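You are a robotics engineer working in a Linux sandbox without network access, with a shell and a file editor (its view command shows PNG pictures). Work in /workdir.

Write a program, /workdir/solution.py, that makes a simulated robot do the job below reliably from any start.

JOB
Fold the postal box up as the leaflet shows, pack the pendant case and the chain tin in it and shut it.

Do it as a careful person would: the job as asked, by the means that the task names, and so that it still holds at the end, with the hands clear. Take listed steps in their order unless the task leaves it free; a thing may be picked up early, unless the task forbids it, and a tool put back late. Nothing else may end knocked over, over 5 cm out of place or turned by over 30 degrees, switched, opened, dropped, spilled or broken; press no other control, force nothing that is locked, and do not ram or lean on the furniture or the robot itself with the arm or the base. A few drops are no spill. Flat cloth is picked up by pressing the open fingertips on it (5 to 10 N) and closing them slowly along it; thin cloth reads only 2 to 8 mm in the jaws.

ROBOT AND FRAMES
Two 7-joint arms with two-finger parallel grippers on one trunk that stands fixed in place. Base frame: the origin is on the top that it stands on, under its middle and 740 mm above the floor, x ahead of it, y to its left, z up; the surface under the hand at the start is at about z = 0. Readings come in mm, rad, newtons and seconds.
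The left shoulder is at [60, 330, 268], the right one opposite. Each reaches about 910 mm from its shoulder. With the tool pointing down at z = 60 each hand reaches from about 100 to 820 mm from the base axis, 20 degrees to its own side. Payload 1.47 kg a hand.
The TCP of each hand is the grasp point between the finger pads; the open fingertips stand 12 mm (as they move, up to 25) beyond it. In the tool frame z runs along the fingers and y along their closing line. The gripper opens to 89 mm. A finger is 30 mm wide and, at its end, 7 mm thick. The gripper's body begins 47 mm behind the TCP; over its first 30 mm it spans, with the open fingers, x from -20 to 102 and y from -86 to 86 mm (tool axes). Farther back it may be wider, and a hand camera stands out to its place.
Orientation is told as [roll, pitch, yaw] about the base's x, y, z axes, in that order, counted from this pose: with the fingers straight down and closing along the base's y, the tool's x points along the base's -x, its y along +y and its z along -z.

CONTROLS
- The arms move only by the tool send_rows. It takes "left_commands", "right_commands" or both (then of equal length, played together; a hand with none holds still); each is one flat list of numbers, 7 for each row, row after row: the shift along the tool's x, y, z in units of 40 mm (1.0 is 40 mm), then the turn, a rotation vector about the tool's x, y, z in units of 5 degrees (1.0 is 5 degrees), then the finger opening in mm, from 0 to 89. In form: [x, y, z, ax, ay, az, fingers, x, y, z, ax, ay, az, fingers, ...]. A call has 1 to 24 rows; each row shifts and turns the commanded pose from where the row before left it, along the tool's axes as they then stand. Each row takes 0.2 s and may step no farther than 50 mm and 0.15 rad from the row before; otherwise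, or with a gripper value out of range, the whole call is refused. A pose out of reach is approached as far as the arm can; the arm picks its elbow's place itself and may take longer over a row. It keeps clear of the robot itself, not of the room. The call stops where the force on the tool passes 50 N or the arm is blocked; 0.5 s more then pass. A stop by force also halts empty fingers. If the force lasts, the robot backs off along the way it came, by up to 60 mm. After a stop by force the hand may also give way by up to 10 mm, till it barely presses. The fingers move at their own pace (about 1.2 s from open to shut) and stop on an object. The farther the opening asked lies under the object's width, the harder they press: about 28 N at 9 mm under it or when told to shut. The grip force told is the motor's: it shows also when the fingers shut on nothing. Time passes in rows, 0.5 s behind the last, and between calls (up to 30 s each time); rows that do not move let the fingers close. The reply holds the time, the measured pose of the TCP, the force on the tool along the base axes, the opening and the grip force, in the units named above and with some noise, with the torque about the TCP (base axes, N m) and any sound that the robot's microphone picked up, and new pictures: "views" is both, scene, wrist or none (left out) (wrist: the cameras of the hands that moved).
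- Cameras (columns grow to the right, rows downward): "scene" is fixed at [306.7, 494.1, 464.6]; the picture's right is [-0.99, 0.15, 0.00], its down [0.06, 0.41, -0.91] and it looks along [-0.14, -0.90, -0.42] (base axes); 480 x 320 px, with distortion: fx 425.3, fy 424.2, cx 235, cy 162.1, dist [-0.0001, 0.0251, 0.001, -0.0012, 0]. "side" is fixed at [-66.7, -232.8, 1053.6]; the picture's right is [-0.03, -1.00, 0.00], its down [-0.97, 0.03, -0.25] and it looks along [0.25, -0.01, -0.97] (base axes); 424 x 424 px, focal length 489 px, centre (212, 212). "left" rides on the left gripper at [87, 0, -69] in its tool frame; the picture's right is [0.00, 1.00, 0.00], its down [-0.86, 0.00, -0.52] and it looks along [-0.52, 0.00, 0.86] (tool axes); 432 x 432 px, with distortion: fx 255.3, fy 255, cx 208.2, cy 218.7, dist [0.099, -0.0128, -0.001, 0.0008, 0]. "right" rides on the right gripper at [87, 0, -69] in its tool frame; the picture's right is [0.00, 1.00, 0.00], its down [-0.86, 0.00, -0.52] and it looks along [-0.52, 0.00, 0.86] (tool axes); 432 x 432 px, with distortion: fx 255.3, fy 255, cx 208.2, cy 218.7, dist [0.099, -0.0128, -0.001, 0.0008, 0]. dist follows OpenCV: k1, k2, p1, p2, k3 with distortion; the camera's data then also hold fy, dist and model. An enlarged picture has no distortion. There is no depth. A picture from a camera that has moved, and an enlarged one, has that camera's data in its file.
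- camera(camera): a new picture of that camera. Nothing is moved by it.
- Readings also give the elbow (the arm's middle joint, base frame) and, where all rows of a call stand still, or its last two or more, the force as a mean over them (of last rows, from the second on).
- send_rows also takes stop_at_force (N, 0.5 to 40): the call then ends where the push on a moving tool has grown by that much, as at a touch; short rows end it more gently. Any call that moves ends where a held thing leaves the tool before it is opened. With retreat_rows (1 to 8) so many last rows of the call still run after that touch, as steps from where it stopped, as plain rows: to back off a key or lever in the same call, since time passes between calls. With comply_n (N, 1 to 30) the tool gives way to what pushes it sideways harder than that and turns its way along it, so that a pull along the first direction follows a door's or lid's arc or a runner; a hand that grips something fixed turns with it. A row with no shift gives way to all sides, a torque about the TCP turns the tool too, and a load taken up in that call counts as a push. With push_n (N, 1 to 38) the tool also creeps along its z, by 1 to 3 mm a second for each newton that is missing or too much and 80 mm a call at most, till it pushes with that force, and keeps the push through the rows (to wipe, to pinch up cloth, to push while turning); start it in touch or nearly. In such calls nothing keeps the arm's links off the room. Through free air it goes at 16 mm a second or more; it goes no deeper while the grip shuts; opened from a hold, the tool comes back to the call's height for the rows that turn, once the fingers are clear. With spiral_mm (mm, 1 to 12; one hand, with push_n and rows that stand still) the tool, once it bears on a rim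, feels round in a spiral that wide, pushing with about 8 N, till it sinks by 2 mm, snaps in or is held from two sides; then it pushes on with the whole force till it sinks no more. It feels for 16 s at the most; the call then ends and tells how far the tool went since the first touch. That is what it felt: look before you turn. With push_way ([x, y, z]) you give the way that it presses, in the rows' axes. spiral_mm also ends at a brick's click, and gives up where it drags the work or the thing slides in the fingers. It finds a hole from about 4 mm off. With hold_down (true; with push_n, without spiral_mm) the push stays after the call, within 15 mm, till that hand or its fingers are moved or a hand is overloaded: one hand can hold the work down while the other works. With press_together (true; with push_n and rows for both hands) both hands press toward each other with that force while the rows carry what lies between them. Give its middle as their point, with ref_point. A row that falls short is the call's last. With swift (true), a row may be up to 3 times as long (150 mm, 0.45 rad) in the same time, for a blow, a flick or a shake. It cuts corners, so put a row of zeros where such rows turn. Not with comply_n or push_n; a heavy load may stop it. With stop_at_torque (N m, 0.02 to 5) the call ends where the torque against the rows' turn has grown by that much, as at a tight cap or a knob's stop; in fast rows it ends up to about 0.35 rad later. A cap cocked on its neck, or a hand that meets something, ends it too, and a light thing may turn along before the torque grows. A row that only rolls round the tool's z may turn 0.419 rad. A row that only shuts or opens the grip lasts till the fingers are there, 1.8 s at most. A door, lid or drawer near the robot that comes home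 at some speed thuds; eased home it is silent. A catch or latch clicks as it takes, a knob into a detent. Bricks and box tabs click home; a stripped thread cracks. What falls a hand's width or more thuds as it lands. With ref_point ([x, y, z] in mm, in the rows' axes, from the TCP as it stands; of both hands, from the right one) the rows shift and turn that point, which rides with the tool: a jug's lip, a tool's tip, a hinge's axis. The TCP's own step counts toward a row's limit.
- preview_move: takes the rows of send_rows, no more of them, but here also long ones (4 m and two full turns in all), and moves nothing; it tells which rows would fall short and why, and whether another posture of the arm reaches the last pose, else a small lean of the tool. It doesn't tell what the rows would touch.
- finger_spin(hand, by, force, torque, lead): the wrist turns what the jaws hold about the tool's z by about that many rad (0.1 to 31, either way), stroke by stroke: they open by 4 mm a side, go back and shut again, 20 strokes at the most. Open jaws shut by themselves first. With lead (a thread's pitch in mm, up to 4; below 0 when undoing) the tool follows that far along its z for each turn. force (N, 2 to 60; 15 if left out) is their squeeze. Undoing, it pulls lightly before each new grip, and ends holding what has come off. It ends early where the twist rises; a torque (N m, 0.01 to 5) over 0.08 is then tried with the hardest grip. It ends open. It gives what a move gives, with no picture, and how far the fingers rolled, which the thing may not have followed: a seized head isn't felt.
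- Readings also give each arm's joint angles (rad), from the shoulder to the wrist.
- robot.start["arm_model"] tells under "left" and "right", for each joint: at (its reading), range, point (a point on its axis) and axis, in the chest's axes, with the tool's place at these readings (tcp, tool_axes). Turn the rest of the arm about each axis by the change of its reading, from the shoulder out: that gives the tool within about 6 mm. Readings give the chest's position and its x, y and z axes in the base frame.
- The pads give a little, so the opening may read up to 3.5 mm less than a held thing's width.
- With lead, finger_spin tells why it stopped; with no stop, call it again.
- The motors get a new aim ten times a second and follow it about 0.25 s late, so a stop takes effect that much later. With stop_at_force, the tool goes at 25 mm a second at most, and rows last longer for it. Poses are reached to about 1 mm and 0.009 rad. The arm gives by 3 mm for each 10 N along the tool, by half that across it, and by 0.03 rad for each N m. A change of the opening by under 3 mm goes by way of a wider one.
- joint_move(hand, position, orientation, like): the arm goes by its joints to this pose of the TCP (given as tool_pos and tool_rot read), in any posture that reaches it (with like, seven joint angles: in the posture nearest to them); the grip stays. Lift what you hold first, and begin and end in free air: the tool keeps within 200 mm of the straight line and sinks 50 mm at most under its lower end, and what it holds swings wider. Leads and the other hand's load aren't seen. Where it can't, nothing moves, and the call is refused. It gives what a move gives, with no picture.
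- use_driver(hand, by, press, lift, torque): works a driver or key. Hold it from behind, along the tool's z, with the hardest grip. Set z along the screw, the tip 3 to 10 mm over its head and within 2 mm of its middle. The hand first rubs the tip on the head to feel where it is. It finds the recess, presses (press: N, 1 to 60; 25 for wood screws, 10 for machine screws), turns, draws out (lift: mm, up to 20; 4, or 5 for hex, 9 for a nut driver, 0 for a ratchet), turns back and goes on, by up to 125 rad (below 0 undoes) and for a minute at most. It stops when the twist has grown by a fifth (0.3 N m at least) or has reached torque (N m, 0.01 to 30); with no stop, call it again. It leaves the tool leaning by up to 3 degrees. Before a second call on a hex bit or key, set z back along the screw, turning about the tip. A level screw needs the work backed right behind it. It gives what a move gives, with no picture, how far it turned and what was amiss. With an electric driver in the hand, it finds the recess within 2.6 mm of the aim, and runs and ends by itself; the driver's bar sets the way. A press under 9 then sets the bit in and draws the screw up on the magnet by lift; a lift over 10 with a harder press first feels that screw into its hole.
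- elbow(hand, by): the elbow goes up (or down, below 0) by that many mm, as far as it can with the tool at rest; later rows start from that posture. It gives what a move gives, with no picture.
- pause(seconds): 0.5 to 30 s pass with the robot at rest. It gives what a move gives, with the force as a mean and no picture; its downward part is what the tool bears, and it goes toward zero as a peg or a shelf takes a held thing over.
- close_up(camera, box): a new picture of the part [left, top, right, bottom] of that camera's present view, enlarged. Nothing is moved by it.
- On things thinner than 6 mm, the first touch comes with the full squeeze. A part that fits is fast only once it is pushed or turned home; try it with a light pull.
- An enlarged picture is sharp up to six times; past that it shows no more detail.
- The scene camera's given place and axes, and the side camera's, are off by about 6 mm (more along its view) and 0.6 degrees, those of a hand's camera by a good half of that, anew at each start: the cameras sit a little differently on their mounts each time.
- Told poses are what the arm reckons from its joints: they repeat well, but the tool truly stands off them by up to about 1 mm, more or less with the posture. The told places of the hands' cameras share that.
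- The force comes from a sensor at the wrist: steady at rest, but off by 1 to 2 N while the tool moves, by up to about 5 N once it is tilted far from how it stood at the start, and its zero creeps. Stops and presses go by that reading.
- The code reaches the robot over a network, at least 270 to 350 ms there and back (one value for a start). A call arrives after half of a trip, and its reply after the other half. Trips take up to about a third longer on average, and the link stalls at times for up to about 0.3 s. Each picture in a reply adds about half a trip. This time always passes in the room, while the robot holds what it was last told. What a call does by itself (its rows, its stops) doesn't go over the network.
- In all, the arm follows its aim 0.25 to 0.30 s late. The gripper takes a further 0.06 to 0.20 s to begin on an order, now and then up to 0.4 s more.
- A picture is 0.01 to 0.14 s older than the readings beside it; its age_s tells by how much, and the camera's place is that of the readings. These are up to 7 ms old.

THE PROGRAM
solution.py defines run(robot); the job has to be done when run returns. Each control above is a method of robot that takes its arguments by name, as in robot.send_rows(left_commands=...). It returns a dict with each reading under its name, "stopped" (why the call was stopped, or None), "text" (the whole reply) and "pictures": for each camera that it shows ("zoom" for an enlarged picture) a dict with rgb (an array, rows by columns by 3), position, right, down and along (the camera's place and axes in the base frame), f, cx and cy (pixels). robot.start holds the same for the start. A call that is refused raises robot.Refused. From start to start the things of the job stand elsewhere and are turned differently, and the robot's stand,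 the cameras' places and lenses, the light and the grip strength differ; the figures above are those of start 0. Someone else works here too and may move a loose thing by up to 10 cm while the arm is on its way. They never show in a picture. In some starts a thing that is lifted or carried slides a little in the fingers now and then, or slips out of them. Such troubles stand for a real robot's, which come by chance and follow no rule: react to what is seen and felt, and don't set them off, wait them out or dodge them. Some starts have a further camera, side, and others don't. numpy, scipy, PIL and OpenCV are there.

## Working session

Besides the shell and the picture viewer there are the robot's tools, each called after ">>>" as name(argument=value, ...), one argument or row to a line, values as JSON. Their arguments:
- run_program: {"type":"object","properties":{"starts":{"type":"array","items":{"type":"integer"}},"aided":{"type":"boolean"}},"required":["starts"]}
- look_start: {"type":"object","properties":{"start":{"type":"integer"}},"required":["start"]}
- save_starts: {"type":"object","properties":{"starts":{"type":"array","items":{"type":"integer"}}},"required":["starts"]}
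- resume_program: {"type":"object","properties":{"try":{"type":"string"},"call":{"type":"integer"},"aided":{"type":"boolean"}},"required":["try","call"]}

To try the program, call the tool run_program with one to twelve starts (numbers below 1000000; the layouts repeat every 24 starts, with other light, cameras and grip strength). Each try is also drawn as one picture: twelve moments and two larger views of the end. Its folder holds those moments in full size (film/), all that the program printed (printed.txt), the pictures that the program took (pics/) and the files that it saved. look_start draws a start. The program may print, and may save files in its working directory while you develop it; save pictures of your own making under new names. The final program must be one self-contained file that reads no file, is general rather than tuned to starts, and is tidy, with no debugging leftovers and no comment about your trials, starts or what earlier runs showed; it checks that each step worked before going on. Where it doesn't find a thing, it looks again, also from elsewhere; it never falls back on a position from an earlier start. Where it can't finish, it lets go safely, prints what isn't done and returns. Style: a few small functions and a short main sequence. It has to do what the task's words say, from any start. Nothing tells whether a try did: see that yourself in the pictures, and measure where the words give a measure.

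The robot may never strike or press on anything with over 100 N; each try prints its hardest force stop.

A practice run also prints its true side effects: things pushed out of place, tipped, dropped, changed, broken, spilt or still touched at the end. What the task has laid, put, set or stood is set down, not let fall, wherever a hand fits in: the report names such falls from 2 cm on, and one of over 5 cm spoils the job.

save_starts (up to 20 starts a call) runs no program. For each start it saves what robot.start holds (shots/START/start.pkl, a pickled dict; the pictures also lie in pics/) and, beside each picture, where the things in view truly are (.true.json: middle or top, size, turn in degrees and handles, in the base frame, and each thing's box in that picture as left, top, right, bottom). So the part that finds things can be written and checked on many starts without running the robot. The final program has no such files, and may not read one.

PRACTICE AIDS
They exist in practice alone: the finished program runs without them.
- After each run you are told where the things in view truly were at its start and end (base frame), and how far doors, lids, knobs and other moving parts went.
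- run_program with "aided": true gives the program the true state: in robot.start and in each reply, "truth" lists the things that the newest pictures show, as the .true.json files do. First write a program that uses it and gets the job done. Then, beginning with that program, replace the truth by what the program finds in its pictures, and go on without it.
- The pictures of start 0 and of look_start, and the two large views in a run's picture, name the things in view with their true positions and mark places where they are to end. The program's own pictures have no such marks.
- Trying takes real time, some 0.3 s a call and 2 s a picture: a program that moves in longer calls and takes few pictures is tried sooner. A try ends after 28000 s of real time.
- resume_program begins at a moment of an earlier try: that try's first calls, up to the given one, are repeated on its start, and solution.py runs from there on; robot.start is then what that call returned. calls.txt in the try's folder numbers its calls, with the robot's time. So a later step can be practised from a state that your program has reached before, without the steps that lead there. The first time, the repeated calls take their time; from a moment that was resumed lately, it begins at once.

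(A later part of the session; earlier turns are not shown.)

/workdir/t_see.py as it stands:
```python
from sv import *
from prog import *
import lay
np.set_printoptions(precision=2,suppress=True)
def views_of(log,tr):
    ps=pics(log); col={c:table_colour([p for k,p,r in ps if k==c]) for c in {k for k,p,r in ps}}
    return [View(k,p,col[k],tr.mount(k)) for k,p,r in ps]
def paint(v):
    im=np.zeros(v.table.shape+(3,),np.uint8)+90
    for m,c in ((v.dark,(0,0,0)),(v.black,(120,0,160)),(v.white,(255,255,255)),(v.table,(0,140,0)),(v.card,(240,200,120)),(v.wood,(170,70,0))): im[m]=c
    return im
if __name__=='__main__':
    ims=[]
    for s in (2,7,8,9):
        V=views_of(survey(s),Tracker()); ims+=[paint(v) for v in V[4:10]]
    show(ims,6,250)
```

```bash
cd /workdir; cat pl.py; cat rec.py; cat t_plan.py; cat t_survey.py; cat sv.py
```

```text
"""prototype helpers (aided)"""
from lib0 import *
from rec import Rec
def hbox(g):
    t=TL(g); h=g/2
    B=[(-15.5,15.5,h,h+6,t-10,t),(-15.5,15.5,h,h+13,t-40,t-10),(-15.5,15.5,h,h+27,t-55,t-40),(-20,20,0,max(53,h+42),-50,t-55)]
    B+=[(a,b,-d,-c,e,f) for a,b,c,d,e,f in B]
    B+=[(-38,38,-53,53,-150,-47),(-58,-38,-25,25,-120,-80),(38,112,-25,25,-100,-62)]
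    return np.array(B,float).reshape(-1,3,2)
def hpts(g):
    out=[]
    for b in hbox(g):
        ax=[np.linspace(l,h,int((h-l)/14)+2) for l,h in b]; out.append(np.stack(np.meshgrid(*ax),-1).reshape(-1,3))
    return np.vstack(out)
def dist(pose,P):
    p,R,g=pose; L=(P-p)@R; B=hbox(g)
    return np.linalg.norm(np.maximum(0,np.maximum(B[None,:,:,0]-L[:,None],L[:,None]-B[None,:,:,1])),axis=-1).min()
def gap(a,b): return dist(a,hpts(b[2])@b[1].T+b[0])
def dirv(a): return np.array([np.cos(np.radians(a)),np.sin(np.radians(a)),0])
def ori(x,lean=0,to=0): return Rot.from_rotvec(np.radians(lean)*dirv(to+90)).as_matrix()@tool(dirv(x))
class Abort(Exception): pass
class Job:
    def __init__(s,robot,cam='side'):
        s.robot=Rec(robot); s.A=Arms(s.robot); s.cam=cam; s.loud=True
    def look(s,cam=None,box=None,tag=''):
        r=s.robot.camera(camera=cam or s.cam) if box is None else s.robot.close_up(camera=cam or s.cam,box=box)
        t=things(r); s.t=t
        if 'postal box' in t:
            b=t['postal box']; s.c=np.array([*b['centre'][:2],0]); s.yaw=b['yaw']
            K={'postal box':(0,0),'left side':(-86.5,0),'right side':(86.5,0),'back wall':(0,71.6),'front wall':(0,-71.6)}
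            if abs(t.get('back wall',{}).get('now',9))<3:
                K['lid']=(0,122.6)
                if abs(t.get('lid',{}).get('now',9))<3: K['lid flap']=(0,255.7)
            a=np.array([K[n] for n in K if n in t]); w=np.array([t[n].get('pivot',t[n].get('centre'))[:2] for n in K if n in t])
            if len(a)>2:
                a0,w0=a-a.mean(0),w-w.mean(0); y=np.arctan2((a0[:,0]*w0[:,1]-a0[:,1]*w0[:,0]).sum(),(a0*w0).sum())
                s.yaw=np.degrees(y); s.c=np.r_[w.mean(0)-rz(s.yaw)[:2,:2]@a.mean(0),0]
            sh=lambda k:''.join(w[0] for w in k.split()) if k not in('lid','lid flap') else k[-4:]
            print(f'  [{s.robot._n}]',tag,s.c[:2],round(s.yaw,1),'tilt',b['tilt'],' '.join(f'{sh(k)}={v:.0f}' for k,v in sorted(angles(r).items()) if abs(v)>.6 and not(getattr(s,'abort',0) and k in('left side','right side','inner wall','wall top','front wall','left front ear','right front ear'))))
        return r
    def P(s,tip,R,g=0,F=None):
        B=rz(s.yaw); R=B@R; p=s.c+B@np.array(tip,float)-R[:,2]*TL(g)
        if F is not None: p=p+R@((R.T@(B@np.array(F,float)))/[1.5,1.5,3.4])
        return (p,R,g)
    def go(s,h,way,log=False,**kw):
        r=s.A.go(**{h:way},log=False,**kw)
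        if (log and s.loud) or r['stopped'] or r.get('heard'):
            B=rz(s.yaw); o=[]
            for k in ('left','right'):
                p,R=read_pose(r,k); g=r[k+'_opening']
                if k==h or np.linalg.norm(r[k+'_force'])>4: o.append(f"{k[0]} tip{B.T@(p+R[:,2]*TL(g)-s.c)} F{B.T@r[k+'_force']} g{g}")
            print(f"#{s.robot._n} t{r['t']:.0f}",*o,(r['stopped'] or '')[:90],r.get('heard') or '')
        if r['stopped'] and getattr(s,'abort',0):
            if 'held thing' in r['stopped']: return s.go(h,way[-1:],log,**kw)
            s.look(); raise Abort()
        return r
    def go2(s,left,right,**kw):
        r=s.A.go(left=left,right=right,log=False,**kw); print('#%d'%s.robot._n,*s.tip('left'),*s.tip('right'),r['stopped'] or '',r.get('heard') or '')
        if r['stopped'] and 'held thing' in r['stopped']: return s.go2(left[-1:],right[-1:],**kw)
        if r['stopped']: s.look(); raise Abort()
    def over(s,h,pose,z=110):
        """by joints to above a pose"""
        p,R,g=pose; q=best_ik(h,np.r_[p[:2],z+25],R)
        p0,R0=s.A.cmd[h]
        if abs(q[6])>2.6 or abs(q[2])>.5: print('!! posture',s.robot._n,h,q.round(2).tolist(),file=__import__('sys').stderr)
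        if p0[2]<z+20 or s.A.grip[h]!=g:
            s.go(h,[(np.r_[p0[:2],max(p0[2],z+25)],R0)]+([(None,None,g)] if s.A.grip[h]!=g else []))
        s.A.r=s.robot.joint_move(hand=h,position=[float(x) for x in np.r_[p[:2],z+25]],orientation=[float(x) for x in Rot.from_matrix(R@DOWN.T).as_euler('xyz')],like=[float(x) for x in q])
        s.A.cmd[h]=(np.r_[p[:2],z+25],R)
        if s.A.r['stopped']: print('jm',s.A.r['stopped']); s.A.sync(h)
    def park(s,h):
        y=1 if h=='left' else -1
        s.over(h,(np.array([300,400*y,0]),tool([1,0,0]),s.A.grip[h]),z=200)
    def hold0(s,h,uv,R,N=25,fix=True):
        low=max(abs(R[2,0])*15,abs(R[2,1])*3.5)
        s.over(h,s.P([*uv,0],R)); s.go(h,[s.P([*uv,3+low+6],R)])
        s.go(h,[s.P([*uv,3+low],R),s.P([*uv,3+low],R,F=[0,0,-N])],step=4,log=True)
    def C(s,h):
        p,R,fr=fk(h,s.A.r[h+'_joint angles']); Jv=jac(h,p+25*R[:,2],fr)[:3]*300
        return .12*np.eye(3)+.16*np.outer(R[:,2],R[:,2])+Jv*np.array([.5,.9,1.5,1.1,.8,1.6,0])*1e-6@Jv.T
    def L(s,h,pose,F):
        """pose commanded so that the tool bears F (box axes) there"""
        return (pose[0]-s.C(h)@rz(s.yaw)@np.array(F,float),*pose[1:])
    def press(s,h,F,tol=2.5,n=3):
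        for k in range(n):
            e=np.array(F)-s.tip(h)[1]
            if np.linalg.norm(e)<tol: break
            s.go(h,[s.L(h,(*s.A.cmd[h],s.A.grip[h]),e)],step=4,log=True)
    def hold(s,h,uv,R,F):
        low=max(abs(R[2,0])*15,abs(R[2,1])*3.5); at=s.P([*uv,3+low],R)
        s.over(h,at); s.go(h,[s.P([*uv,3+low+6],R)])
        s.go(h,[at,s.L(h,at,F)],step=4,log=True); s.press(h,F,4)
        s.held=(h,uv,R,low)
    def unhold(s,up=100):
        h,uv,R,low=s.held
        s.go(h,[s.P([*uv,3+low+1],R),s.P([*uv,3+low+12],R),s.P(np.r_[uv,15+low]-R[:,2]*(up-15),R)])
    def tip(s,h):
        p,R=read_pose(s.A.r,h); B=rz(s.yaw); return B.T@(p+R[:,2]*TL(s.A.r[h+'_opening'])-s.c),B.T@s.A.r[h+'_force']
    def lift(s,h,hinge,out,w,x,N=11,to=38,second=True):
        o=dirv(out); R=ori(out+x); H=np.r_[hinge,0.]; up=np.array([0,0,1.])
        at=lambda r,z:s.P(H+o*(r+15.5)+[0,0,z],R)
        s.over(h,at(w+8,12)); s.go(h,[at(w+8,10)]); s.go(h,[s.L(h,at(w+8,0),5*up)],step=4,log=True)
        t,F=s.tip(h); z0=t[2] if F[2]>1.5 else t[2]-1
        s.go(h,[s.L(h,at(w+4,z0),2.5*up),s.L(h,at(w,z0),2.5*up+1.5*o),s.L(h,at(w,z0),2.5*up+N*o)],step=4,log=True)
        s.press(h,2.5*up+N*o)
        t,F=s.tip(h); d=(t-H)@o-15.5-w
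        s.c=s.c+rz(s.yaw)@o*d
        e=s.A.cmd[h][0]-s.L(h,at(w,z0),F)[0]; T=210/w; way=[]
        for t in np.radians(np.linspace(0,to,9)[1:]):
            rad=o*np.cos(t)+up*np.sin(t); tan=up*np.cos(t)-o*np.sin(t)
            p,Rr,g=s.L(h,at(w*np.cos(t)+1.5*np.sin(t),z0+w*np.sin(t)),N*rad-T*tan); way.append((p+e,Rr,g))
        s.go(h,way,log=True)
        z=w*np.sin(np.radians(to))
        if not second:
            s.go(h,[at(w*np.cos(np.radians(to))+4,z-4),at(w+6,z-15)],step=8); return at
        s.go(h,[at(w*.85+4,z-4),at(w+6,z-12),at(w+6,3),s.L(h,at(w-1,3),7*o)],step=6,log=True)
        s.go(h,[s.L(h,at(w*.92,12),7*o),s.L(h,at(w*.75,21),5*o),at(w*.4,25),at(0,26)],step=6,log=True)
        return at
    def overfold(s,at,top,rr=34):
        return [at(rr*np.cos(t)-1.5*np.sin(t),1.5+rr*np.sin(t)-1.5*np.cos(t)) for t in np.radians(np.r_[125:top:15,top])]
    def pinch(s,h,uv,R,z=24,g=50):
        s.over(h,s.P([*uv,z],R,g)); s.go(h,[s.P([*uv,65],R,g)]); s.go(h,[s.P([*uv,z],R,g)],step=10)
        s.go(h,[s.P([*uv,z],R,0)],log=True); s.pin=(h,uv,R,z,g)
    def unpinch(s):
        h,uv,R,z,g=s.pin
        s.go(h,[(None,None,g)]); s.go(h,[s.P([*uv,100],R,g)])
    def ear(s,h,su,sv,top=150,probe=False,z=16,x=None):
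        R=ori(90*sv if x is None else x,8,90*sv); H=np.array([86.5*su,68.3*sv,z]); way=[]
        for a in np.radians(np.r_[0:top:15,top]):
            e=np.array([-su*np.sin(a),sv*np.cos(a),0]); n=np.array([-su*np.cos(a),-sv*np.sin(a),0])
            way.append(s.P(H+38*e-(1.5+13*abs(n@R[:,1])+15.5*abs(n@R[:,0]))*n,R))
        st=H+[su*32,sv*38,0]
        s.over(h,s.P(st,R)); s.go(h,[s.P(st+[0,0,45],R)]); s.go(h,[s.P(st,R)],step=10)
        if probe:
            for i in (0,4,8): s.go(h,way[i:i+4],step=6,log=True); s.look()
        else: s.go(h,way,step=6,log=True)
        s.go(h,way[-2:3:-1],step=12); p,R,g=way[4]; s.go(h,[(p+[0,0,80],R,g)])
    def push(s,h,N,n=4):
        R=s.A.cmd[h][1]
        s.A.r=s.robot.send_rows(**{h+'_commands':[0.,0,0,0,0,0,s.A.grip[h]]*n},push_n=N,hold_down=True,push_way=[float(x) for x in R.T@[0,0,-1]],views='none')
        print('push',s.A.r['t'],*s.tip(h),s.A.r['stopped']); s.A.sync(h)
    def roll1(s,h,x=0,probe=True):
        prof=np.array([(0,0),(3,0),(6,3),(13,10),(13,40)])
        def at(v,z,lean,g):      # inner tip edge of the leading finger
            l=np.radians(lean); return s.P([0,-71.6+v-g/2*np.cos(l),z-g/2*np.sin(l)],ori(x,lean,-90),g)
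        d=lambda a:np.array([-np.cos(np.radians(a)),np.sin(np.radians(a))])
        def touch(psi,gam,lean=25,g=50,r=41):
            n=d(psi+gam+90); l=np.radians(lean); pr=prof@np.array([[np.cos(l),np.sin(l)],[-np.sin(l),np.cos(l)]])
            c=np.array([0,1.5])+51.6*d(psi)+6.8*d(psi+.7*gam)+r*d(psi+gam)-1.5*n-pr[np.argmax(pr@n)]
            return at(*c,lean,g)
        s.over(h,at(-112,60,25,50)); s.go(h,[at(-112,60,25,50)])
        way=[touch(*a) for a in ((45,15),(58,18),(70,22),(80,28),(84,42),(82,58),(81,74),(80,90))]
        way+=[at(37,52,20,48),at(35,40,14,44),at(31,31,9,37),at(25,25,5,29),at(18,22,2,22),at(12,22,0,15)]
        for i in (0,4,6,8):
            s.go(h,way[i:i+(4 if i==0 else 2)],step=5,turn=.04,log=True); s.look()
        return at
    def shift(s,h,uv,x,c,yaw,z=22):
        R=ori(x); s.over(h,s.P([*uv,0],R,45)); s.go(h,[s.P([*uv,z],R,45)])
        s.go(h,[s.P([*uv,z],R,0)],log=True)
        c0,y0=s.c,s.yaw; way=[]
        for k in np.linspace(0,1,9)[1:]:
            s.c,s.yaw=c0+k*(np.r_[c,0]-c0),y0+k*(yaw-y0); way.append(s.P([*uv,z+.5],R,0))
        s.go(h,way,step=12,turn=.06,log=True); s.go(h,[(None,None,45)]); s.go(h,[s.P([*uv,100],R,45)])
    def pick(s,h,name,uv,w):
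        t=s.t0[name]; c=np.array([*(t.get('centre') or t.get('top'))[:2],0.]); 
        y=s.t0['order board']['yaw']; best=None
        for k in range(4):
            R=tool(dirv(y+90*k)); q=best_ik(h,c+[0,0,40],R)
            if q is not None and abs(R[:,1]@dirv(y))>.9 and (best is None or abs(q[6])<best[0]): best=(abs(q[6]),R)
        R=best[1]; at=lambda z,g:(c+[0,0,z+TL(w)],R,g)
        s.over(h,at(0,w+22),z=90); s.go(h,[at(13,w+22)],step=20); s.go(h,[at(13,0)],log=True); s.go(h,[at(90,0)],step=20,log=True)
        R2=ori(0); pl=lambda z,g:(s.P([*uv,z],R2,w)[0],s.P([*uv,z],R2,w)[1],g)
        s.over(h,pl(0,0),z=90); s.go(h,[pl(20,0)],step=20); s.go(h,[pl(7,0)],step=5,log=True); s.go(h,[pl(7,w+10)],log=True); s.go(h,[pl(90,w+10)],step=20)
"""dev only: records a try's replies, and replays them so a resumed try rebuilds the program's state.
   /workdir/resume.txt holds '<run number> <call>' for the next resumed try."""
import pickle,glob,os,sys,io,numpy as np
def _read(f):
    out=[]
    with open(f,'rb') as fh:
        while True:
            try: out.append(pickle.load(fh))
            except EOFError: return out
class Rec:
    def __init__(s,robot):
        s._r=robot; s.Refused=robot.Refused; s.start=robot.start; s._old=[]; s._n=0
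        s._f=open('rec.pkl','wb'); s._out=sys.stdout
        if robot.start.get('t',1)!=0:
            run,call=map(int,open('/workdir/resume.txt').read().split())
            old=_read(glob.glob(f'/workdir/runs/{run:03d}_*/rec.pkl')[0])[:call+1]; s.start=old[0][2]; s._old=old[1:]
            a,b=robot.start,old[-1][2]
            print('resume check',a.get('t'),b.get('t'),[np.round(np.subtract(a[k],b[k]),1).tolist() for k in ('left_tool_pos','right_tool_pos') if k in a and k in b])
            sys.stdout=io.StringIO()
        s._save('start',{},s.start)
    def _save(s,name,kw,r):
        pickle.dump((name,kw,r),s._f); s._f.flush()
    def __getattr__(s,name):
        def call(**kw):
            s._n+=1
            if s._old:
                n,k,r=s._old.pop(0)
                if n!=name: sys.stdout=s._out; raise RuntimeError(f'replay differs at {s._n}: {n} vs {name}')
                if not s._old: sys.stdout=s._out
            else:
                try: r=getattr(s._r,name)(**kw)
                except s._r.Refused as e: r=str(e)
            s._save(name,kw,r)
            if isinstance(r,str): raise s.Refused(r)
            return r
        return call
from t_room import *
np.set_printoptions(precision=0,suppress=True)
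def simulate(s,verbose=True):
    log,tr,V,p0,place,d,b,room=setup(s); angles={}; out=[]; ims=[mapimg(room,place)]; T=time.time()
    stages=[list(SIDES),list(EARS),[FRONT],[ROLL],WINGS+[FLAP],[BACK],[SHUT],[FLUSH]]; shifts=0
    while stages:
        if not stages[0]: stages.pop(0); continue
        res=[step_slack(room,st,angles,place[None],8,25) for st in stages[0]]; k=int(np.argmax([r[0][0] for r in res]))
        lo=8
        if res[k][0][0]<8:
            for least in (14,9,3):
                t=time.time(); roads=Roads(room,place,angles,min(least,8)); t1=time.time()
                goal=best_place(room,roads,stages,angles,least,())
                if goal is not None: break
            if goal is None or shifts>12:
                if res[k][0][0]<3: out.append('STUCK '+str([x.name for x in stages[0]])); break
            else:
                legs=roads.legs(goal); place=roads.places[goal]; shifts+=1
                out.append(f"\n   {'shift' if legs[0][0].turns else 'drag'}{[(l[0].hand[0],len(l[1])) for l in legs]}->{place} m{least} c{roads.cost[goal]:.0f} ({t1-t:.0f}+{time.time()-t1:.0f}s)")
                ims.append(mapimg(room,place,angles))
                if least>=8: continue
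                res=[step_slack(room,st,angles,place[None],3,25) for st in stages[0]]; k=int(np.argmax([r[0][0] for r in res]))
        st=stages[0].pop(k); plan,h=res[k][1][0]; angles={**angles,**st.result}
        out.append(f"{''.join(w[0] for w in st.name.split()) if ' ' in st.name else st.name}:{h[0]}{res[k][0][0]:.0f}")
    print(s,round(time.time()-T),'s',*out,flush=True); return ims
if __name__=='__main__':
    from multiprocessing import Pool
    with Pool(2) as p: R=p.map(simulate,list(map(int,sys.argv[1:])),1)
    n=max(map(len,R)); ims=[]
    for r in R: ims+=[i[20:230,60:390] for i in r]+[r[0][20:230,60:390]*0]*(n-len(r))
    show(ims,n,250)
import pickle
def run(robot):
    log=[robot.start]; st=robot.start
    order=sorted(HANDS,key=lambda h:st[h+'_tool_pos'][1]*(1 if h=='left' else -1))
    for cam in (-90,0,90):
        for h in order:
            s=1 if h=='left' else -1
            pose=Pose(np.array([310,230*s,318.]),tool(cam*s),89)
            q,sp=solve(h,pose)
            r=robot.joint_move(hand=h,position=pose.tcp.tolist(),orientation=Rotation.from_matrix(pose.axes@TOOL_DOWN).as_euler('xyz').tolist(),like=q.tolist())
            if r['stopped']: print(r['stopped'])
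        for h in order: log.append(robot.camera(camera=h))
    for c in ('scene','side'):
        if c in st['pictures']: log.append(robot.camera(camera=c))
    pickle.dump(log,open('survey.pkl','wb'))
import pickle,glob,numpy as np,cv2
def survey(s):
    f=sorted(glob.glob(f'/workdir/runs/*_start{s}/survey.pkl'))[-1]
    return pickle.load(open(f,'rb'))
def pics(log): return [(k,p,r) for r in log for k,p in r['pictures'].items()]
def show(ims,cols,w=None,out='v/s.png'):
    if w: ims=[cv2.resize(i,(w,int(i.shape[0]*w/i.shape[1])),interpolation=cv2.INTER_AREA) for i in ims]
    H=max(i.shape[0] for i in ims); W=max(i.shape[1] for i in ims)
    S=np.zeros((H*-(-len(ims)//cols),W*cols,3),np.uint8)
    for k,i in enumerate(ims): S[k//cols*H:k//cols*H+i.shape[0],k%cols*W:k%cols*W+i.shape[1]]=i if i.ndim==3 else i[...,None]
    cv2.imwrite('/workdir/'+out,S[...,::-1])
```

```bash
cd /workdir; cat proto19.py; cat t_room.py
```

```text
import sys
sys.path.insert(0,'/workdir')
from pl import *
import lay
def run(robot):
    try: run1(robot)
    except Abort: print('aborted')
def run1(robot):
    def over(at,su,top,T):
        J.loud=True
        way=J.overfold(at,top,38)
        J.go('right',[J.L('right',w,[2*su,0,2]) for w in way[:-1]]+[J.L('right',way[-1],[4*su,0,12])],step=6,log=True); J.look(tag='held'); J.robot.pause(seconds=T)
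        J.loud=False
    J=Job(robot,'scene'); A=J.A
    print(list(J.robot.start['pictures']))
    J.park('left'); J.park('right'); J.look()
    # drag
    R=ori(0); J.hold0('left',(0,30),R,8,False)
    p,R,g=J.P([0,30,3],R,F=[0,0,-8]); J.go('left',[(p+[60,230,0],R,g)],step=10,log=True)
    J.go('left',[(p+[60,230,100],R,g)]); J.look()
    J.loud=False
    J.hold('left',(-22,0),ori(180,15,180),[-4,0,32])
    at=J.lift('right',(86.5,0),0,51.5,0)
    over(at,1,151,8)
    J.go('right',[at(30,26),at(30,110)],step=15)
    J.unhold(); J.park('left'); J.look()
    J.shift('right',(89,0),-90,(310,-40),8); J.park('right'); J.look()
    J.hold('left',(22,0),ori(0,15,0),[4,0,32])
    at=J.lift('right',(-86.5,0),180,51.5,0)
    over(at,-1,151,14)
    J.go('right',[at(30,26),at(30,110)],step=15); J.park('right')
    J.unhold(); J.look()
    for su in (1,-1):
        J.pinch('left',(86.5*su,50),ori(90,15,90))
        J.ear('right',su,-1,top=170); J.look(); J.unpinch()
        J.pinch('right',(86.5*su,-45),ori(-90,15,-90))
        J.ear('left',su,1,x=60,top=170); J.unpinch(); J.look(); J.park('right')
    J.hold('left',(0,36),ori(90,27,90),[0,4,32])
    at=J.lift('right',(0,-71.6),-90,107.4,0,N=8,to=42,second=False)
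    o=np.array([0,-1,0])
    J.go('right',[at(115,4),J.L('right',at(105,4),5*o)],step=6,log=True)
    J.go('right',[J.L('right',at(107*np.cos(t),min(45,107*np.sin(t)-14)),4*o) for t in np.radians([18,26,34,45,60,75])]+[at(8,45)],step=6,log=True); J.look()
    J.go('right',[at(50,45),at(100,45),at(100,110)],step=15); J.look()
    J.loud=True; at=J.roll1('right')
    # --- new
    h,uv,R,low=J.held
    J.go('left',[J.P([0,36,low+8],R),J.P([0,7,low+8],R),J.P([0,7,low+3],R)],step=10)
    J.go('left',[J.L('left',J.P([0,7,low+3],R),[0,0,28])],step=4); J.press('left',[0,0,28],4); J.held=(h,(0,7),R,low)
    def snd(): pass
    def go(way,**k):
        for i in range(3):
            r=J.go('right',way,log=True,**k)
            snd()
            if not r['stopped']: break
            J.press('left',[0,0,28],4)
            way=way[-1:]
        J.look()
    go([at(31,30,9,37),at(28,20,4,33)],step=5,turn=.04)
    go([at(27,10,0,29)],step=5,turn=.04)
    go([at(21,12,0,23),at(15,14,0,17)],step=5)
    go([J.P([0,-68.2,15],ori(0),0)]*2)
    J.unhold(); J.park('left'); J.look()
    J.go('right',[J.L('right',J.P([0,-68.2,13],ori(0),0),[0,0,8])],step=4,log=True); J.look(); snd()
    J.go('right',[J.L('right',J.P([0,-68.2,13],ori(0),0),[0,0,20])],step=4,log=True); J.look(); snd()
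    J.go('right',[(None,None,30)],log=True); J.go('right',[J.P([0,-68.2,75],ori(0),30)]); J.look()
    J.go('right',[J.P([0,-66,62],ori(0),0)]); 
    for N in (0,8,16,28):
        J.go('right',[J.L('right',J.P([0,-66,55],ori(0),0),[0,0,N])],step=4,log=True); J.look(); snd()
    J.go('right',[J.P([0,-66,56],ori(0),0),J.P([0,-66,110],ori(0),0)]); J.look()
    J.park('right'); J.look()
    J.loud=True; J.t0=lay.truth(19)
    J.shift('right',(0,-68.2),0,(320,-135),0,z=20); J.look()
    for su,top in ((1,168),(-1,160)):
        o=0 if su>0 else 180
        J.park('left'); J.hold('right',(-29*su,202),ori(o+180,15,o+180),[-4*su,0,32])
        at=J.lift('left',(82*su,202),o,43,0); J.look()
        way=J.overfold(at,top,33)
        J.go('left',[J.L('left',w,[2*su,0,2]) for w in way[:-1]]+[J.L('left',way[-1],[1*su,0,4])],step=6,log=True); J.look(tag='held')
        J.go('left',[at(-10,35),at(25,35),at(25,110)],step=15); J.unhold(); J.look()
    J.park('left'); J.hold('right',(0,175),ori(-90,15,-90),[0,-4,32])
    at=J.lift('left',(0,255.7),90,42.8,0); J.look()
    J.go('left',[at(35,26),at(35,110)],step=15); J.unhold(); J.park('left'); J.look()
    J.pick('right','pendant case',(38,2),54); J.look(); J.pick('right','chain tin',(-38,2),49); J.park('right'); J.look()
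    # ---- close
    A_,B_='left','right'
    J.look('left')
    def Bat(v,z,lean):
        R=ori(-90,lean,-90); return J.P(np.array([0,v,z])+15.5*R[:,0],R)
    def Aat(v,z,lean,g):
        l=np.radians(lean); return J.P([0,v+g/2*np.cos(l),z-g/2*np.sin(l)],ori(0,lean,90),g)
    prof=np.array([(0,0),(3,0),(6,3),(13,10)])
    def on(H,r,ang,lean,g,dirn=None):
        a=np.radians(ang); d=np.array([np.cos(a),np.sin(a)]); n=np.array([np.sin(a),-np.cos(a)]); l=np.radians(lean)
        pr=prof@np.array([[-np.cos(l),np.sin(l)],[np.sin(l),np.cos(l)]])
        k=3 if ang<60 else np.argmin(pr@n)
        return Aat(*(np.array(H)+r*d+1.5*n-pr[k]),lean,g)
    J.abort=True
    K=Bat(-68.2+31*np.cos(np.radians(35)),54.6+31*np.sin(np.radians(35)),35); F=[0,-1,22]
    J.over(B_,K); J.go(B_,[(K[0]+[0,0,8],*K[1:])]); J.go(B_,[K,J.L(B_,K,F)],step=4,log=True); J.press(B_,F,3)
    H0,H1=(71.6,1.5),(71.6,52.6)
    def wing(b,g,back=0):
        a=np.radians(b); R=ori(90,30-b*.8,90)
        return J.P(np.array([82,71.6+131*np.cos(a)-15.5*np.sin(a),1.5+131*np.sin(a)+15.5*np.cos(a)])-back*R[:,2],R,g)
    J.over(A_,wing(0,36,60),z=100); J.go(A_,[wing(0,36,55)]); J.go(A_,[wing(0,36)],step=10,log=True); J.go(A_,[wing(0,0)],log=True)
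    J.go(A_,[wing(b,0) for b in range(5,31,5)],step=8,log=True); J.look()
    J.go(A_,[wing(b,0) for b in range(35,76,5)],step=12,log=True); J.look()
    J.go(A_,[wing(b,0) for b in (65,55,42)],step=15,log=True); J.go(A_,[wing(42,36)]); J.go(A_,[wing(42,36,70)],step=20); J.look('left')
    S=on(H0,250,30,38,80)
    J.go(A_,[(J.A.cmd[A_][0]+[0,60,60],None,80)]); J.over(A_,S,z=170); J.go(A_,[S,on(H0,195,27,38,80),on(H0,171,30,38,80)],step=15,log=True); J.look()
    J.go(A_,[on(H0,r,a,38,80) for r,a in ((171,42),(170,55),(168,68))],step=10,log=True); J.look()
    J.go(A_,[on(H0,167,82,38,80),on(H1,113,97,38,80),on(H1,106,112,38,80)],step=10,log=True); J.look()
    J.go(A_,[on(H1,97,127,38,80),on(H1,88,137,38,80)],step=6,log=True); J.look()
    J.go(B_,[K,(K[0]+[0,0,4],*K[1:]),Bat(-115,80,35),Bat(-120,125,35)],step=10,log=True); J.look()
    def lid(e):
        lean=min(38,e+15); l=np.radians(lean); v=73.6-80*np.cos(l); a=np.radians(e)
        return Aat(v,52.6+(1.5+(71.6-v)*np.sin(a))/np.cos(a),lean,80)
    J.go(A_,[J.L(A_,lid(32),[0,1,2])],step=6,log=True); J.look()
    J.go(A_,[J.L(A_,lid(25),[0,1,2])],step=6,log=True); J.look()
    def fl(e,f,d,lean):
        a=np.radians(180-e); b=a+np.radians(f)
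        return Bat(*(np.array(H1)+133.1*np.array([np.cos(a),np.sin(a)])+d*np.array([np.cos(b),np.sin(b)])+1.5*np.array([np.sin(b),-np.cos(b)])),lean)
    J.go(B_,[fl(25,25,36,35)],step=10)
    J.go(B_,[fl(25,45,34,35),J.L(B_,fl(25,62,33,33),[0,-1,1]),J.L(B_,fl(25,80,33,28),[0,-3,1])],step=5,log=True); J.look()
    J.go2(left=[J.L(A_,lid(24),[0,2,1])],right=[J.L(B_,fl(24,95,33,22),[0,-3,0]),J.L(B_,fl(24,108,33,15),[0,-3,0])],step=4); J.look()
    J.go2(left=[J.L(A_,lid(19),[0,2.5,2])],right=[J.L(B_,fl(19,108,29,15),[0,-3,0])],step=3); J.look()
    J.go2(left=[J.L(A_,lid(14),[0,2.5,4])],right=[J.L(B_,fl(14,104,17,15),[0,-3,0])],step=3); J.look()
    J.go2(left=[J.L(A_,lid(12),[0,0,3])],right=[Bat(-80,70,15)],step=4); J.look()
    J.go(B_,[Bat(-110,110,15)])
    J.go(A_,[J.L(A_,lid(e),[0,1,5]) for e in (8,4,0)]+[J.L(A_,lid(0),[0,1,10])],step=3,log=True); J.look()
    J.go(A_,[lid(0),Aat(2,62,15,80),Aat(20,130,15,80)],step=8,log=True); J.look()
    J.park('left'); J.park('right'); J.look(); J.robot.pause(seconds=20); J.look(); J.look(box=[100,140,340,300])
from t_see import *
import time,sys
def wrist(log,tr):
    ps=[(k,p) for k,p,r in pics(log) if k in HANDS]; col={c:table_colour([p for k,p in ps if k==c]) for c in HANDS}
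    return [View(k,p,col[k],tr.mount(k)) for k,p in ps]
def tru(log):
    T={}
    for r in log:
        for t in r.get('truth',[]): T[t['name']]=t
    return T
def boxpose(T):
    K={'postal box':(0,0),'postal box left side':(-86.5,0),'postal box right side':(86.5,0),'postal box back wall':(0,71.6),'postal box front wall':(0,-71.6),'postal box lid':(0,122.6),'postal box lid flap':(0,255.7)}
    a=np.array([K[n] for n in K if n in T]); w=np.array([T[n].get('pivot',T[n].get('centre'))[:2] for n in K if n in T])
    a0,w0=a-a.mean(0),w-w.mean(0); y=np.degrees(np.arctan2((a0[:,0]*w0[:,1]-a0[:,1]*w0[:,0]).sum(),(a0*w0).sum()))
    return np.r_[w.mean(0)-turn(UP,y)[:2,:2]@a.mean(0),y]
def mapimg(room,place,angles={},k=1):
    im=np.zeros(GRID.shape[:2]+(3,),np.uint8); im[room.support>0]=(60,130,80)
    for (h,d),c in zip(room.levels,((170,90,20),(230,220,0),(200,200,220))): im[d<0]=c
    im[footprint(shape(angles)[0],place)]=(240,200,130); im[fixture_gap(GRID)<0]=(90,90,90)
    return im[::-1,::-1].copy()
def setup(s):
    log=survey(s); tr=Tracker(); V=wrist(log,tr)
    p0=search_box(V,{}); p,_,d=tr.fit(V[2:],p0,{},learn=True); b=search_board(V)
    return log,tr,V,p0,p,d,b,Room(V,footprint(shape({})[0],p),b)
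if __name__=='__main__':
    ims=[]
    for s in map(int,sys.argv[1:]):
        t0=time.time(); log,tr,V,p0,p,d,b,room=setup(s); T=tru(log); tp=boxpose(T); tb=T['order board']
        print(s,'coarse',p0-tp,'fit',p-tp,round(d,2),'board',b[:2]-tb['centre'][:2],(b[2]-tb['yaw']+90)%180-90,'m',tr.mounts.round(1),round(time.time()-t0,1))
        ims.append(mapimg(room,p))
    show(ims,4,380)
```

```bash
cd /workdir; cat lib0.py | head -150; ls runs | tail -30; ls shots | wc -l; ls shots
```

```text
import numpy as np, pickle, os, cv2
from scipy.spatial.transform import Rotation as Rot
np.set_printoptions(precision=1,suppress=True,linewidth=160)
DOWN=np.diag([-1.,1,-1])
def rx(d): return Rot.from_euler('x',d,degrees=True).as_matrix()
def ry(d): return Rot.from_euler('y',d,degrees=True).as_matrix()
def rz(d): return Rot.from_euler('z',d,degrees=True).as_matrix()
def read_pose(r,h):
    return np.array(r[h+'_tool_pos'],float), Rot.from_euler('xyz',r[h+'_tool_rot']).as_matrix()@DOWN
class Arms:
    def __init__(s,robot):
        s.robot=robot; s.r=robot.start; s.cmd={}; s.grip={}
        for h in ('left','right'):
            s.cmd[h]=read_pose(s.r,h); s.grip[h]=min(89,max(0,s.r[h+'_opening']))
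    def sync(s,h): s.cmd[h]=read_pose(s.r,h)
    def rows(s,h,way,step=40,turn=0.13):
        p,R=s.cmd[h]; g=s.grip[h]; out=[]
        for w in way:
            p1=np.array(w[0],float) if w[0] is not None else p; R1=w[1] if len(w)>1 and w[1] is not None else R; g1=w[2] if len(w)>2 else g
            rv=Rot.from_matrix(R.T@R1).as_rotvec()
            n=max(1,int(np.ceil(max(np.linalg.norm(p1-p)/step,np.linalg.norm(rv)/turn))))
            for i in range(n):
                Ri=R@Rot.from_rotvec(rv*i/n).as_matrix()
                out.append(list(Ri.T@(p1-p)/n/40)+list(np.degrees(rv/n)/5)+[g1])
            p,R,g=p1,R1,g1
        return out,(p,R),g
    def go(s,step=40,turn=0.13,views='none',left=None,right=None,log=True,**kw):
        ways={h:w for h,w in (('left',left),('right',right)) if w}
        rows={}
        for h,w in ways.items():
            rows[h],s.cmd[h],s.grip[h]=s.rows(h,w,step,turn)
        n=max(map(len,rows.values()))
        for h in rows: rows[h]+= [[0]*6+[s.grip[h]]]*(n-len(rows[h]))
        for i in range(0,n,24):
            a={h+'_commands':[float(x) for r in rows[h][i:i+24] for x in r] for h in rows}
            s.r=s.robot.send_rows(views=views if i+24>=n else 'none',**a,**kw)
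            if s.r['stopped']: break
        for h in ways:
            p,R=read_pose(s.r,h)
            if log: print(f"#{s.robot._n} t{s.r['t']:.0f} {h[0]} p{p} e{p-s.cmd[h][0]} a{np.degrees(Rot.from_matrix(R@s.cmd[h][1].T).as_rotvec())} F{np.array(s.r[h+'_force'])} g{s.r[h+'_opening']}",s.r['stopped'] or '', s.r.get('heard') or '')
            if s.r['stopped']: s.sync(h)
        return s.r
    def jm(s,h,p,R,like=None):
        kw={} if like is None else {'like':[float(x) for x in like]}
        s.r=s.robot.joint_move(hand=h,position=[float(x) for x in p],orientation=[float(x) for x in Rot.from_matrix(R@DOWN.T).as_euler('xyz')],**kw)
        s.cmd[h]=(np.array(p,float),R)
        print('jm',h,np.array(s.r[h+'_tool_pos']),np.degrees(s.r[h+'_joint angles']),s.r['stopped'] or '')
def things(r): return {t['name'].replace('postal box ','') :t for t in r.get('truth',[])}
def angles(r): return {n:t['now'] for n,t in things(r).items() if 'now' in t}
def project(pic,P):
    P=np.atleast_2d(P)-pic['position']
    c=np.stack([P@pic['right'],P@pic['down'],P@pic['along']],-1)
    x,y=c[...,0]/c[...,2],c[...,1]/c[...,2]
    if 'dist' in pic:
        k1,k2,p1,p2,k3=pic['dist']; r2=x*x+y*y; k=1+k1*r2+k2*r2**2+k3*r2**3
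        x,y=x*k+2*p1*x*y+p2*(r2+2*x*x), y*k+p1*(r2+2*y*y)+2*p2*x*y
    return np.stack([pic['f']*x+pic['cx'],pic.get('fy',pic['f'])*y+pic['cy']],-1)
def zoom(robot,cam,pic,P,rad):
    c=project(pic,P)[0]; d=np.linalg.norm(np.array(P)-pic['position']); w=pic['f']*rad/d
    H,W=pic['rgb'].shape[:2]; h=w*H/W
    w=min(w,W/2);h=min(h,H/2)
    c=np.clip(c,[w,h],[W-w,H-h])
    return robot.close_up(camera=cam,box=[int(c[0]-w),int(c[1]-h),int(c[0]+w),int(c[1]+h)])
def ray(pic,uv):
    uv=np.atleast_2d(np.array(uv,float))
    K=np.array([[pic['f'],0,pic['cx']],[0,pic.get('fy',pic['f']),pic['cy']],[0,0,1]])
    n=cv2.undistortPoints(uv[:,None],K,np.array(pic.get('dist',np.zeros(5)),float))[:,0]
    return n[:,:1]*pic['right']+n[:,1:]*pic['down']+pic['along']
def onplane(pic,uv,val=0,ax=2):
    d=ray(pic,uv); return pic['position']+d*((val-pic['position'][ax])/d[:,ax])[:,None]
def start(s): return pickle.load(open(f'/workdir/shots/{s}/start.pkl','rb'))

PTS=np.array([[0,0,0],[0,0,0],[0,0,293],[52.5,0,293],[-25,0,635.5],[-25,0,635.5],[-101,0,732.5],[-101,0,882.5]])
SH={'left':np.array([60,330,268.]),'right':np.array([60,-330,268.])}
SG={'left':np.array([-1,1,-1,1,-1,1,-1]),'right':np.ones(7)}
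LO=np.array([-3.054,-2.024,-3.054,-.052,-3.054,-1.658,-3.054]); HI=np.array([3.054,2.059,3.054,3.159,3.054,3.106,3.054])
def fk(h,q):
    R=np.eye(3); p=SH[h].copy(); fr=[]
    for i in range(7):
        a=q[i]*SG[h][i]; c,s=np.cos(a),np.sin(a)
        R=R@(np.array([[c,-s,0],[s,c,0],[0,0,1]]) if i%2==0 else np.array([[c,0,s],[0,1,0],[-s,0,c]]))
        fr.append((p,R)); p=p+R@(PTS[i+1]-PTS[i])
    return p,R@np.diag([-1.,-1,1]),fr
def jac(h,p,fr):
    J=np.zeros((6,7))
    for i,(o,R) in enumerate(fr):
        a=R[:,2 if i%2==0 else 1]*SG[h][i]; J[:3,i]=np.cross(a,p-o)/300; J[3:,i]=a
    return J
def ik(h,p,R,q,pref=True,n=80):
    q=np.array(q,float)
    for k in range(n):
        p1,R1,fr=fk(h,q); e=np.r_[(p-p1)/300,Rot.from_matrix(R@R1.T).as_rotvec()]
        J=jac(h,p1,fr); Ji=J.T@np.linalg.inv(J@J.T+1e-4*np.eye(6)); dq=Ji@e
        if pref and k<n-10: dq+=(np.eye(7)-Ji@J)@(-.3*q*[0,0,1,0,.3,0,0])
        q=np.clip(q+dq/max(1,np.abs(dq).max()/.3),LO+.05,HI-.05)
    return q,np.linalg.norm(e)
def best_ik(h,p,R):
    out=[]
    az=np.arctan2(*(p-SH[h])[1::-1])*SG[h][0]
    for j5 in (0,2,-2):
      for j7 in (-2,0,2):
        q,e=ik(h,np.array(p,float),R,[az,0,0,2,j5,1.2,j7])
        if e<2e-3: out.append((abs(q[2])+.3*abs(q[4])+3*max(0,abs(q[6])-2.6),q))
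    return min(out,key=lambda t:t[0])[1] if out else None
def jgo(A,h,p,R):
    A.jm(h,p,R,best_ik(h,np.array(p,float),R))
def tool(xdir,zdir=(0,0,-1)):
    z=np.array(zdir,float); z/=np.linalg.norm(z); x=np.array(xdir,float); x-=z*(x@z); x/=np.linalg.norm(x)
    return np.stack([x,np.cross(z,x),z],1)
def peek(robot,cam='scene',names=None,box=None):
    r=robot.camera(camera=cam) if box is None else robot.close_up(camera=cam,box=box)
    b=things(r).get('postal box',{})
    print('   ',b.get('centre'),b.get('yaw'),b.get('tilt'),{k:v for k,v in angles(r).items() if abs(v)>.4})
    return r
def TL(g): return float(np.interp(g,[0,10,20,30,45,60,70,80,89],[24.6,25,25.4,25,23.8,21,18.8,15.8,12.4]))
def best_ik(h,p,R):
    out=[]
    az=np.arctan2(*(p-SH[h])[1::-1])*SG[h][0]
    for j3 in (0,.8,-.8):
      for j7 in (-2.8,-1,1,2.8):
        q,e=ik(h,np.array(p,float),R,[az,0,j3,2,0,1.2,j7])
        if e<2e-3: out.append((abs(q[2])+.3*abs(q[4])+3*max(0,abs(q[6])-2.6)+3*(q[5]<0),q))
    return min(out,key=lambda t:t[0])[1] if out else None
018_start19
019_start19
020_start19
021_start19
022_start19
023_start19
024_start19
025_start19
026_start19
027_start19
028_start19
029_start19
030_start19
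031_start19
032_start1
032_start3
032_start4
032_start5
033_start0
033_start1
033_start10
033_start11
033_start2
033_start3
033_start4
033_start5
033_start6
033_start7
033_start8
033_start9
24
0
1
10
11
12
13
14
15
16
17
18
19
2
20
21
22
23
3
4
5
6
7
8
9
```

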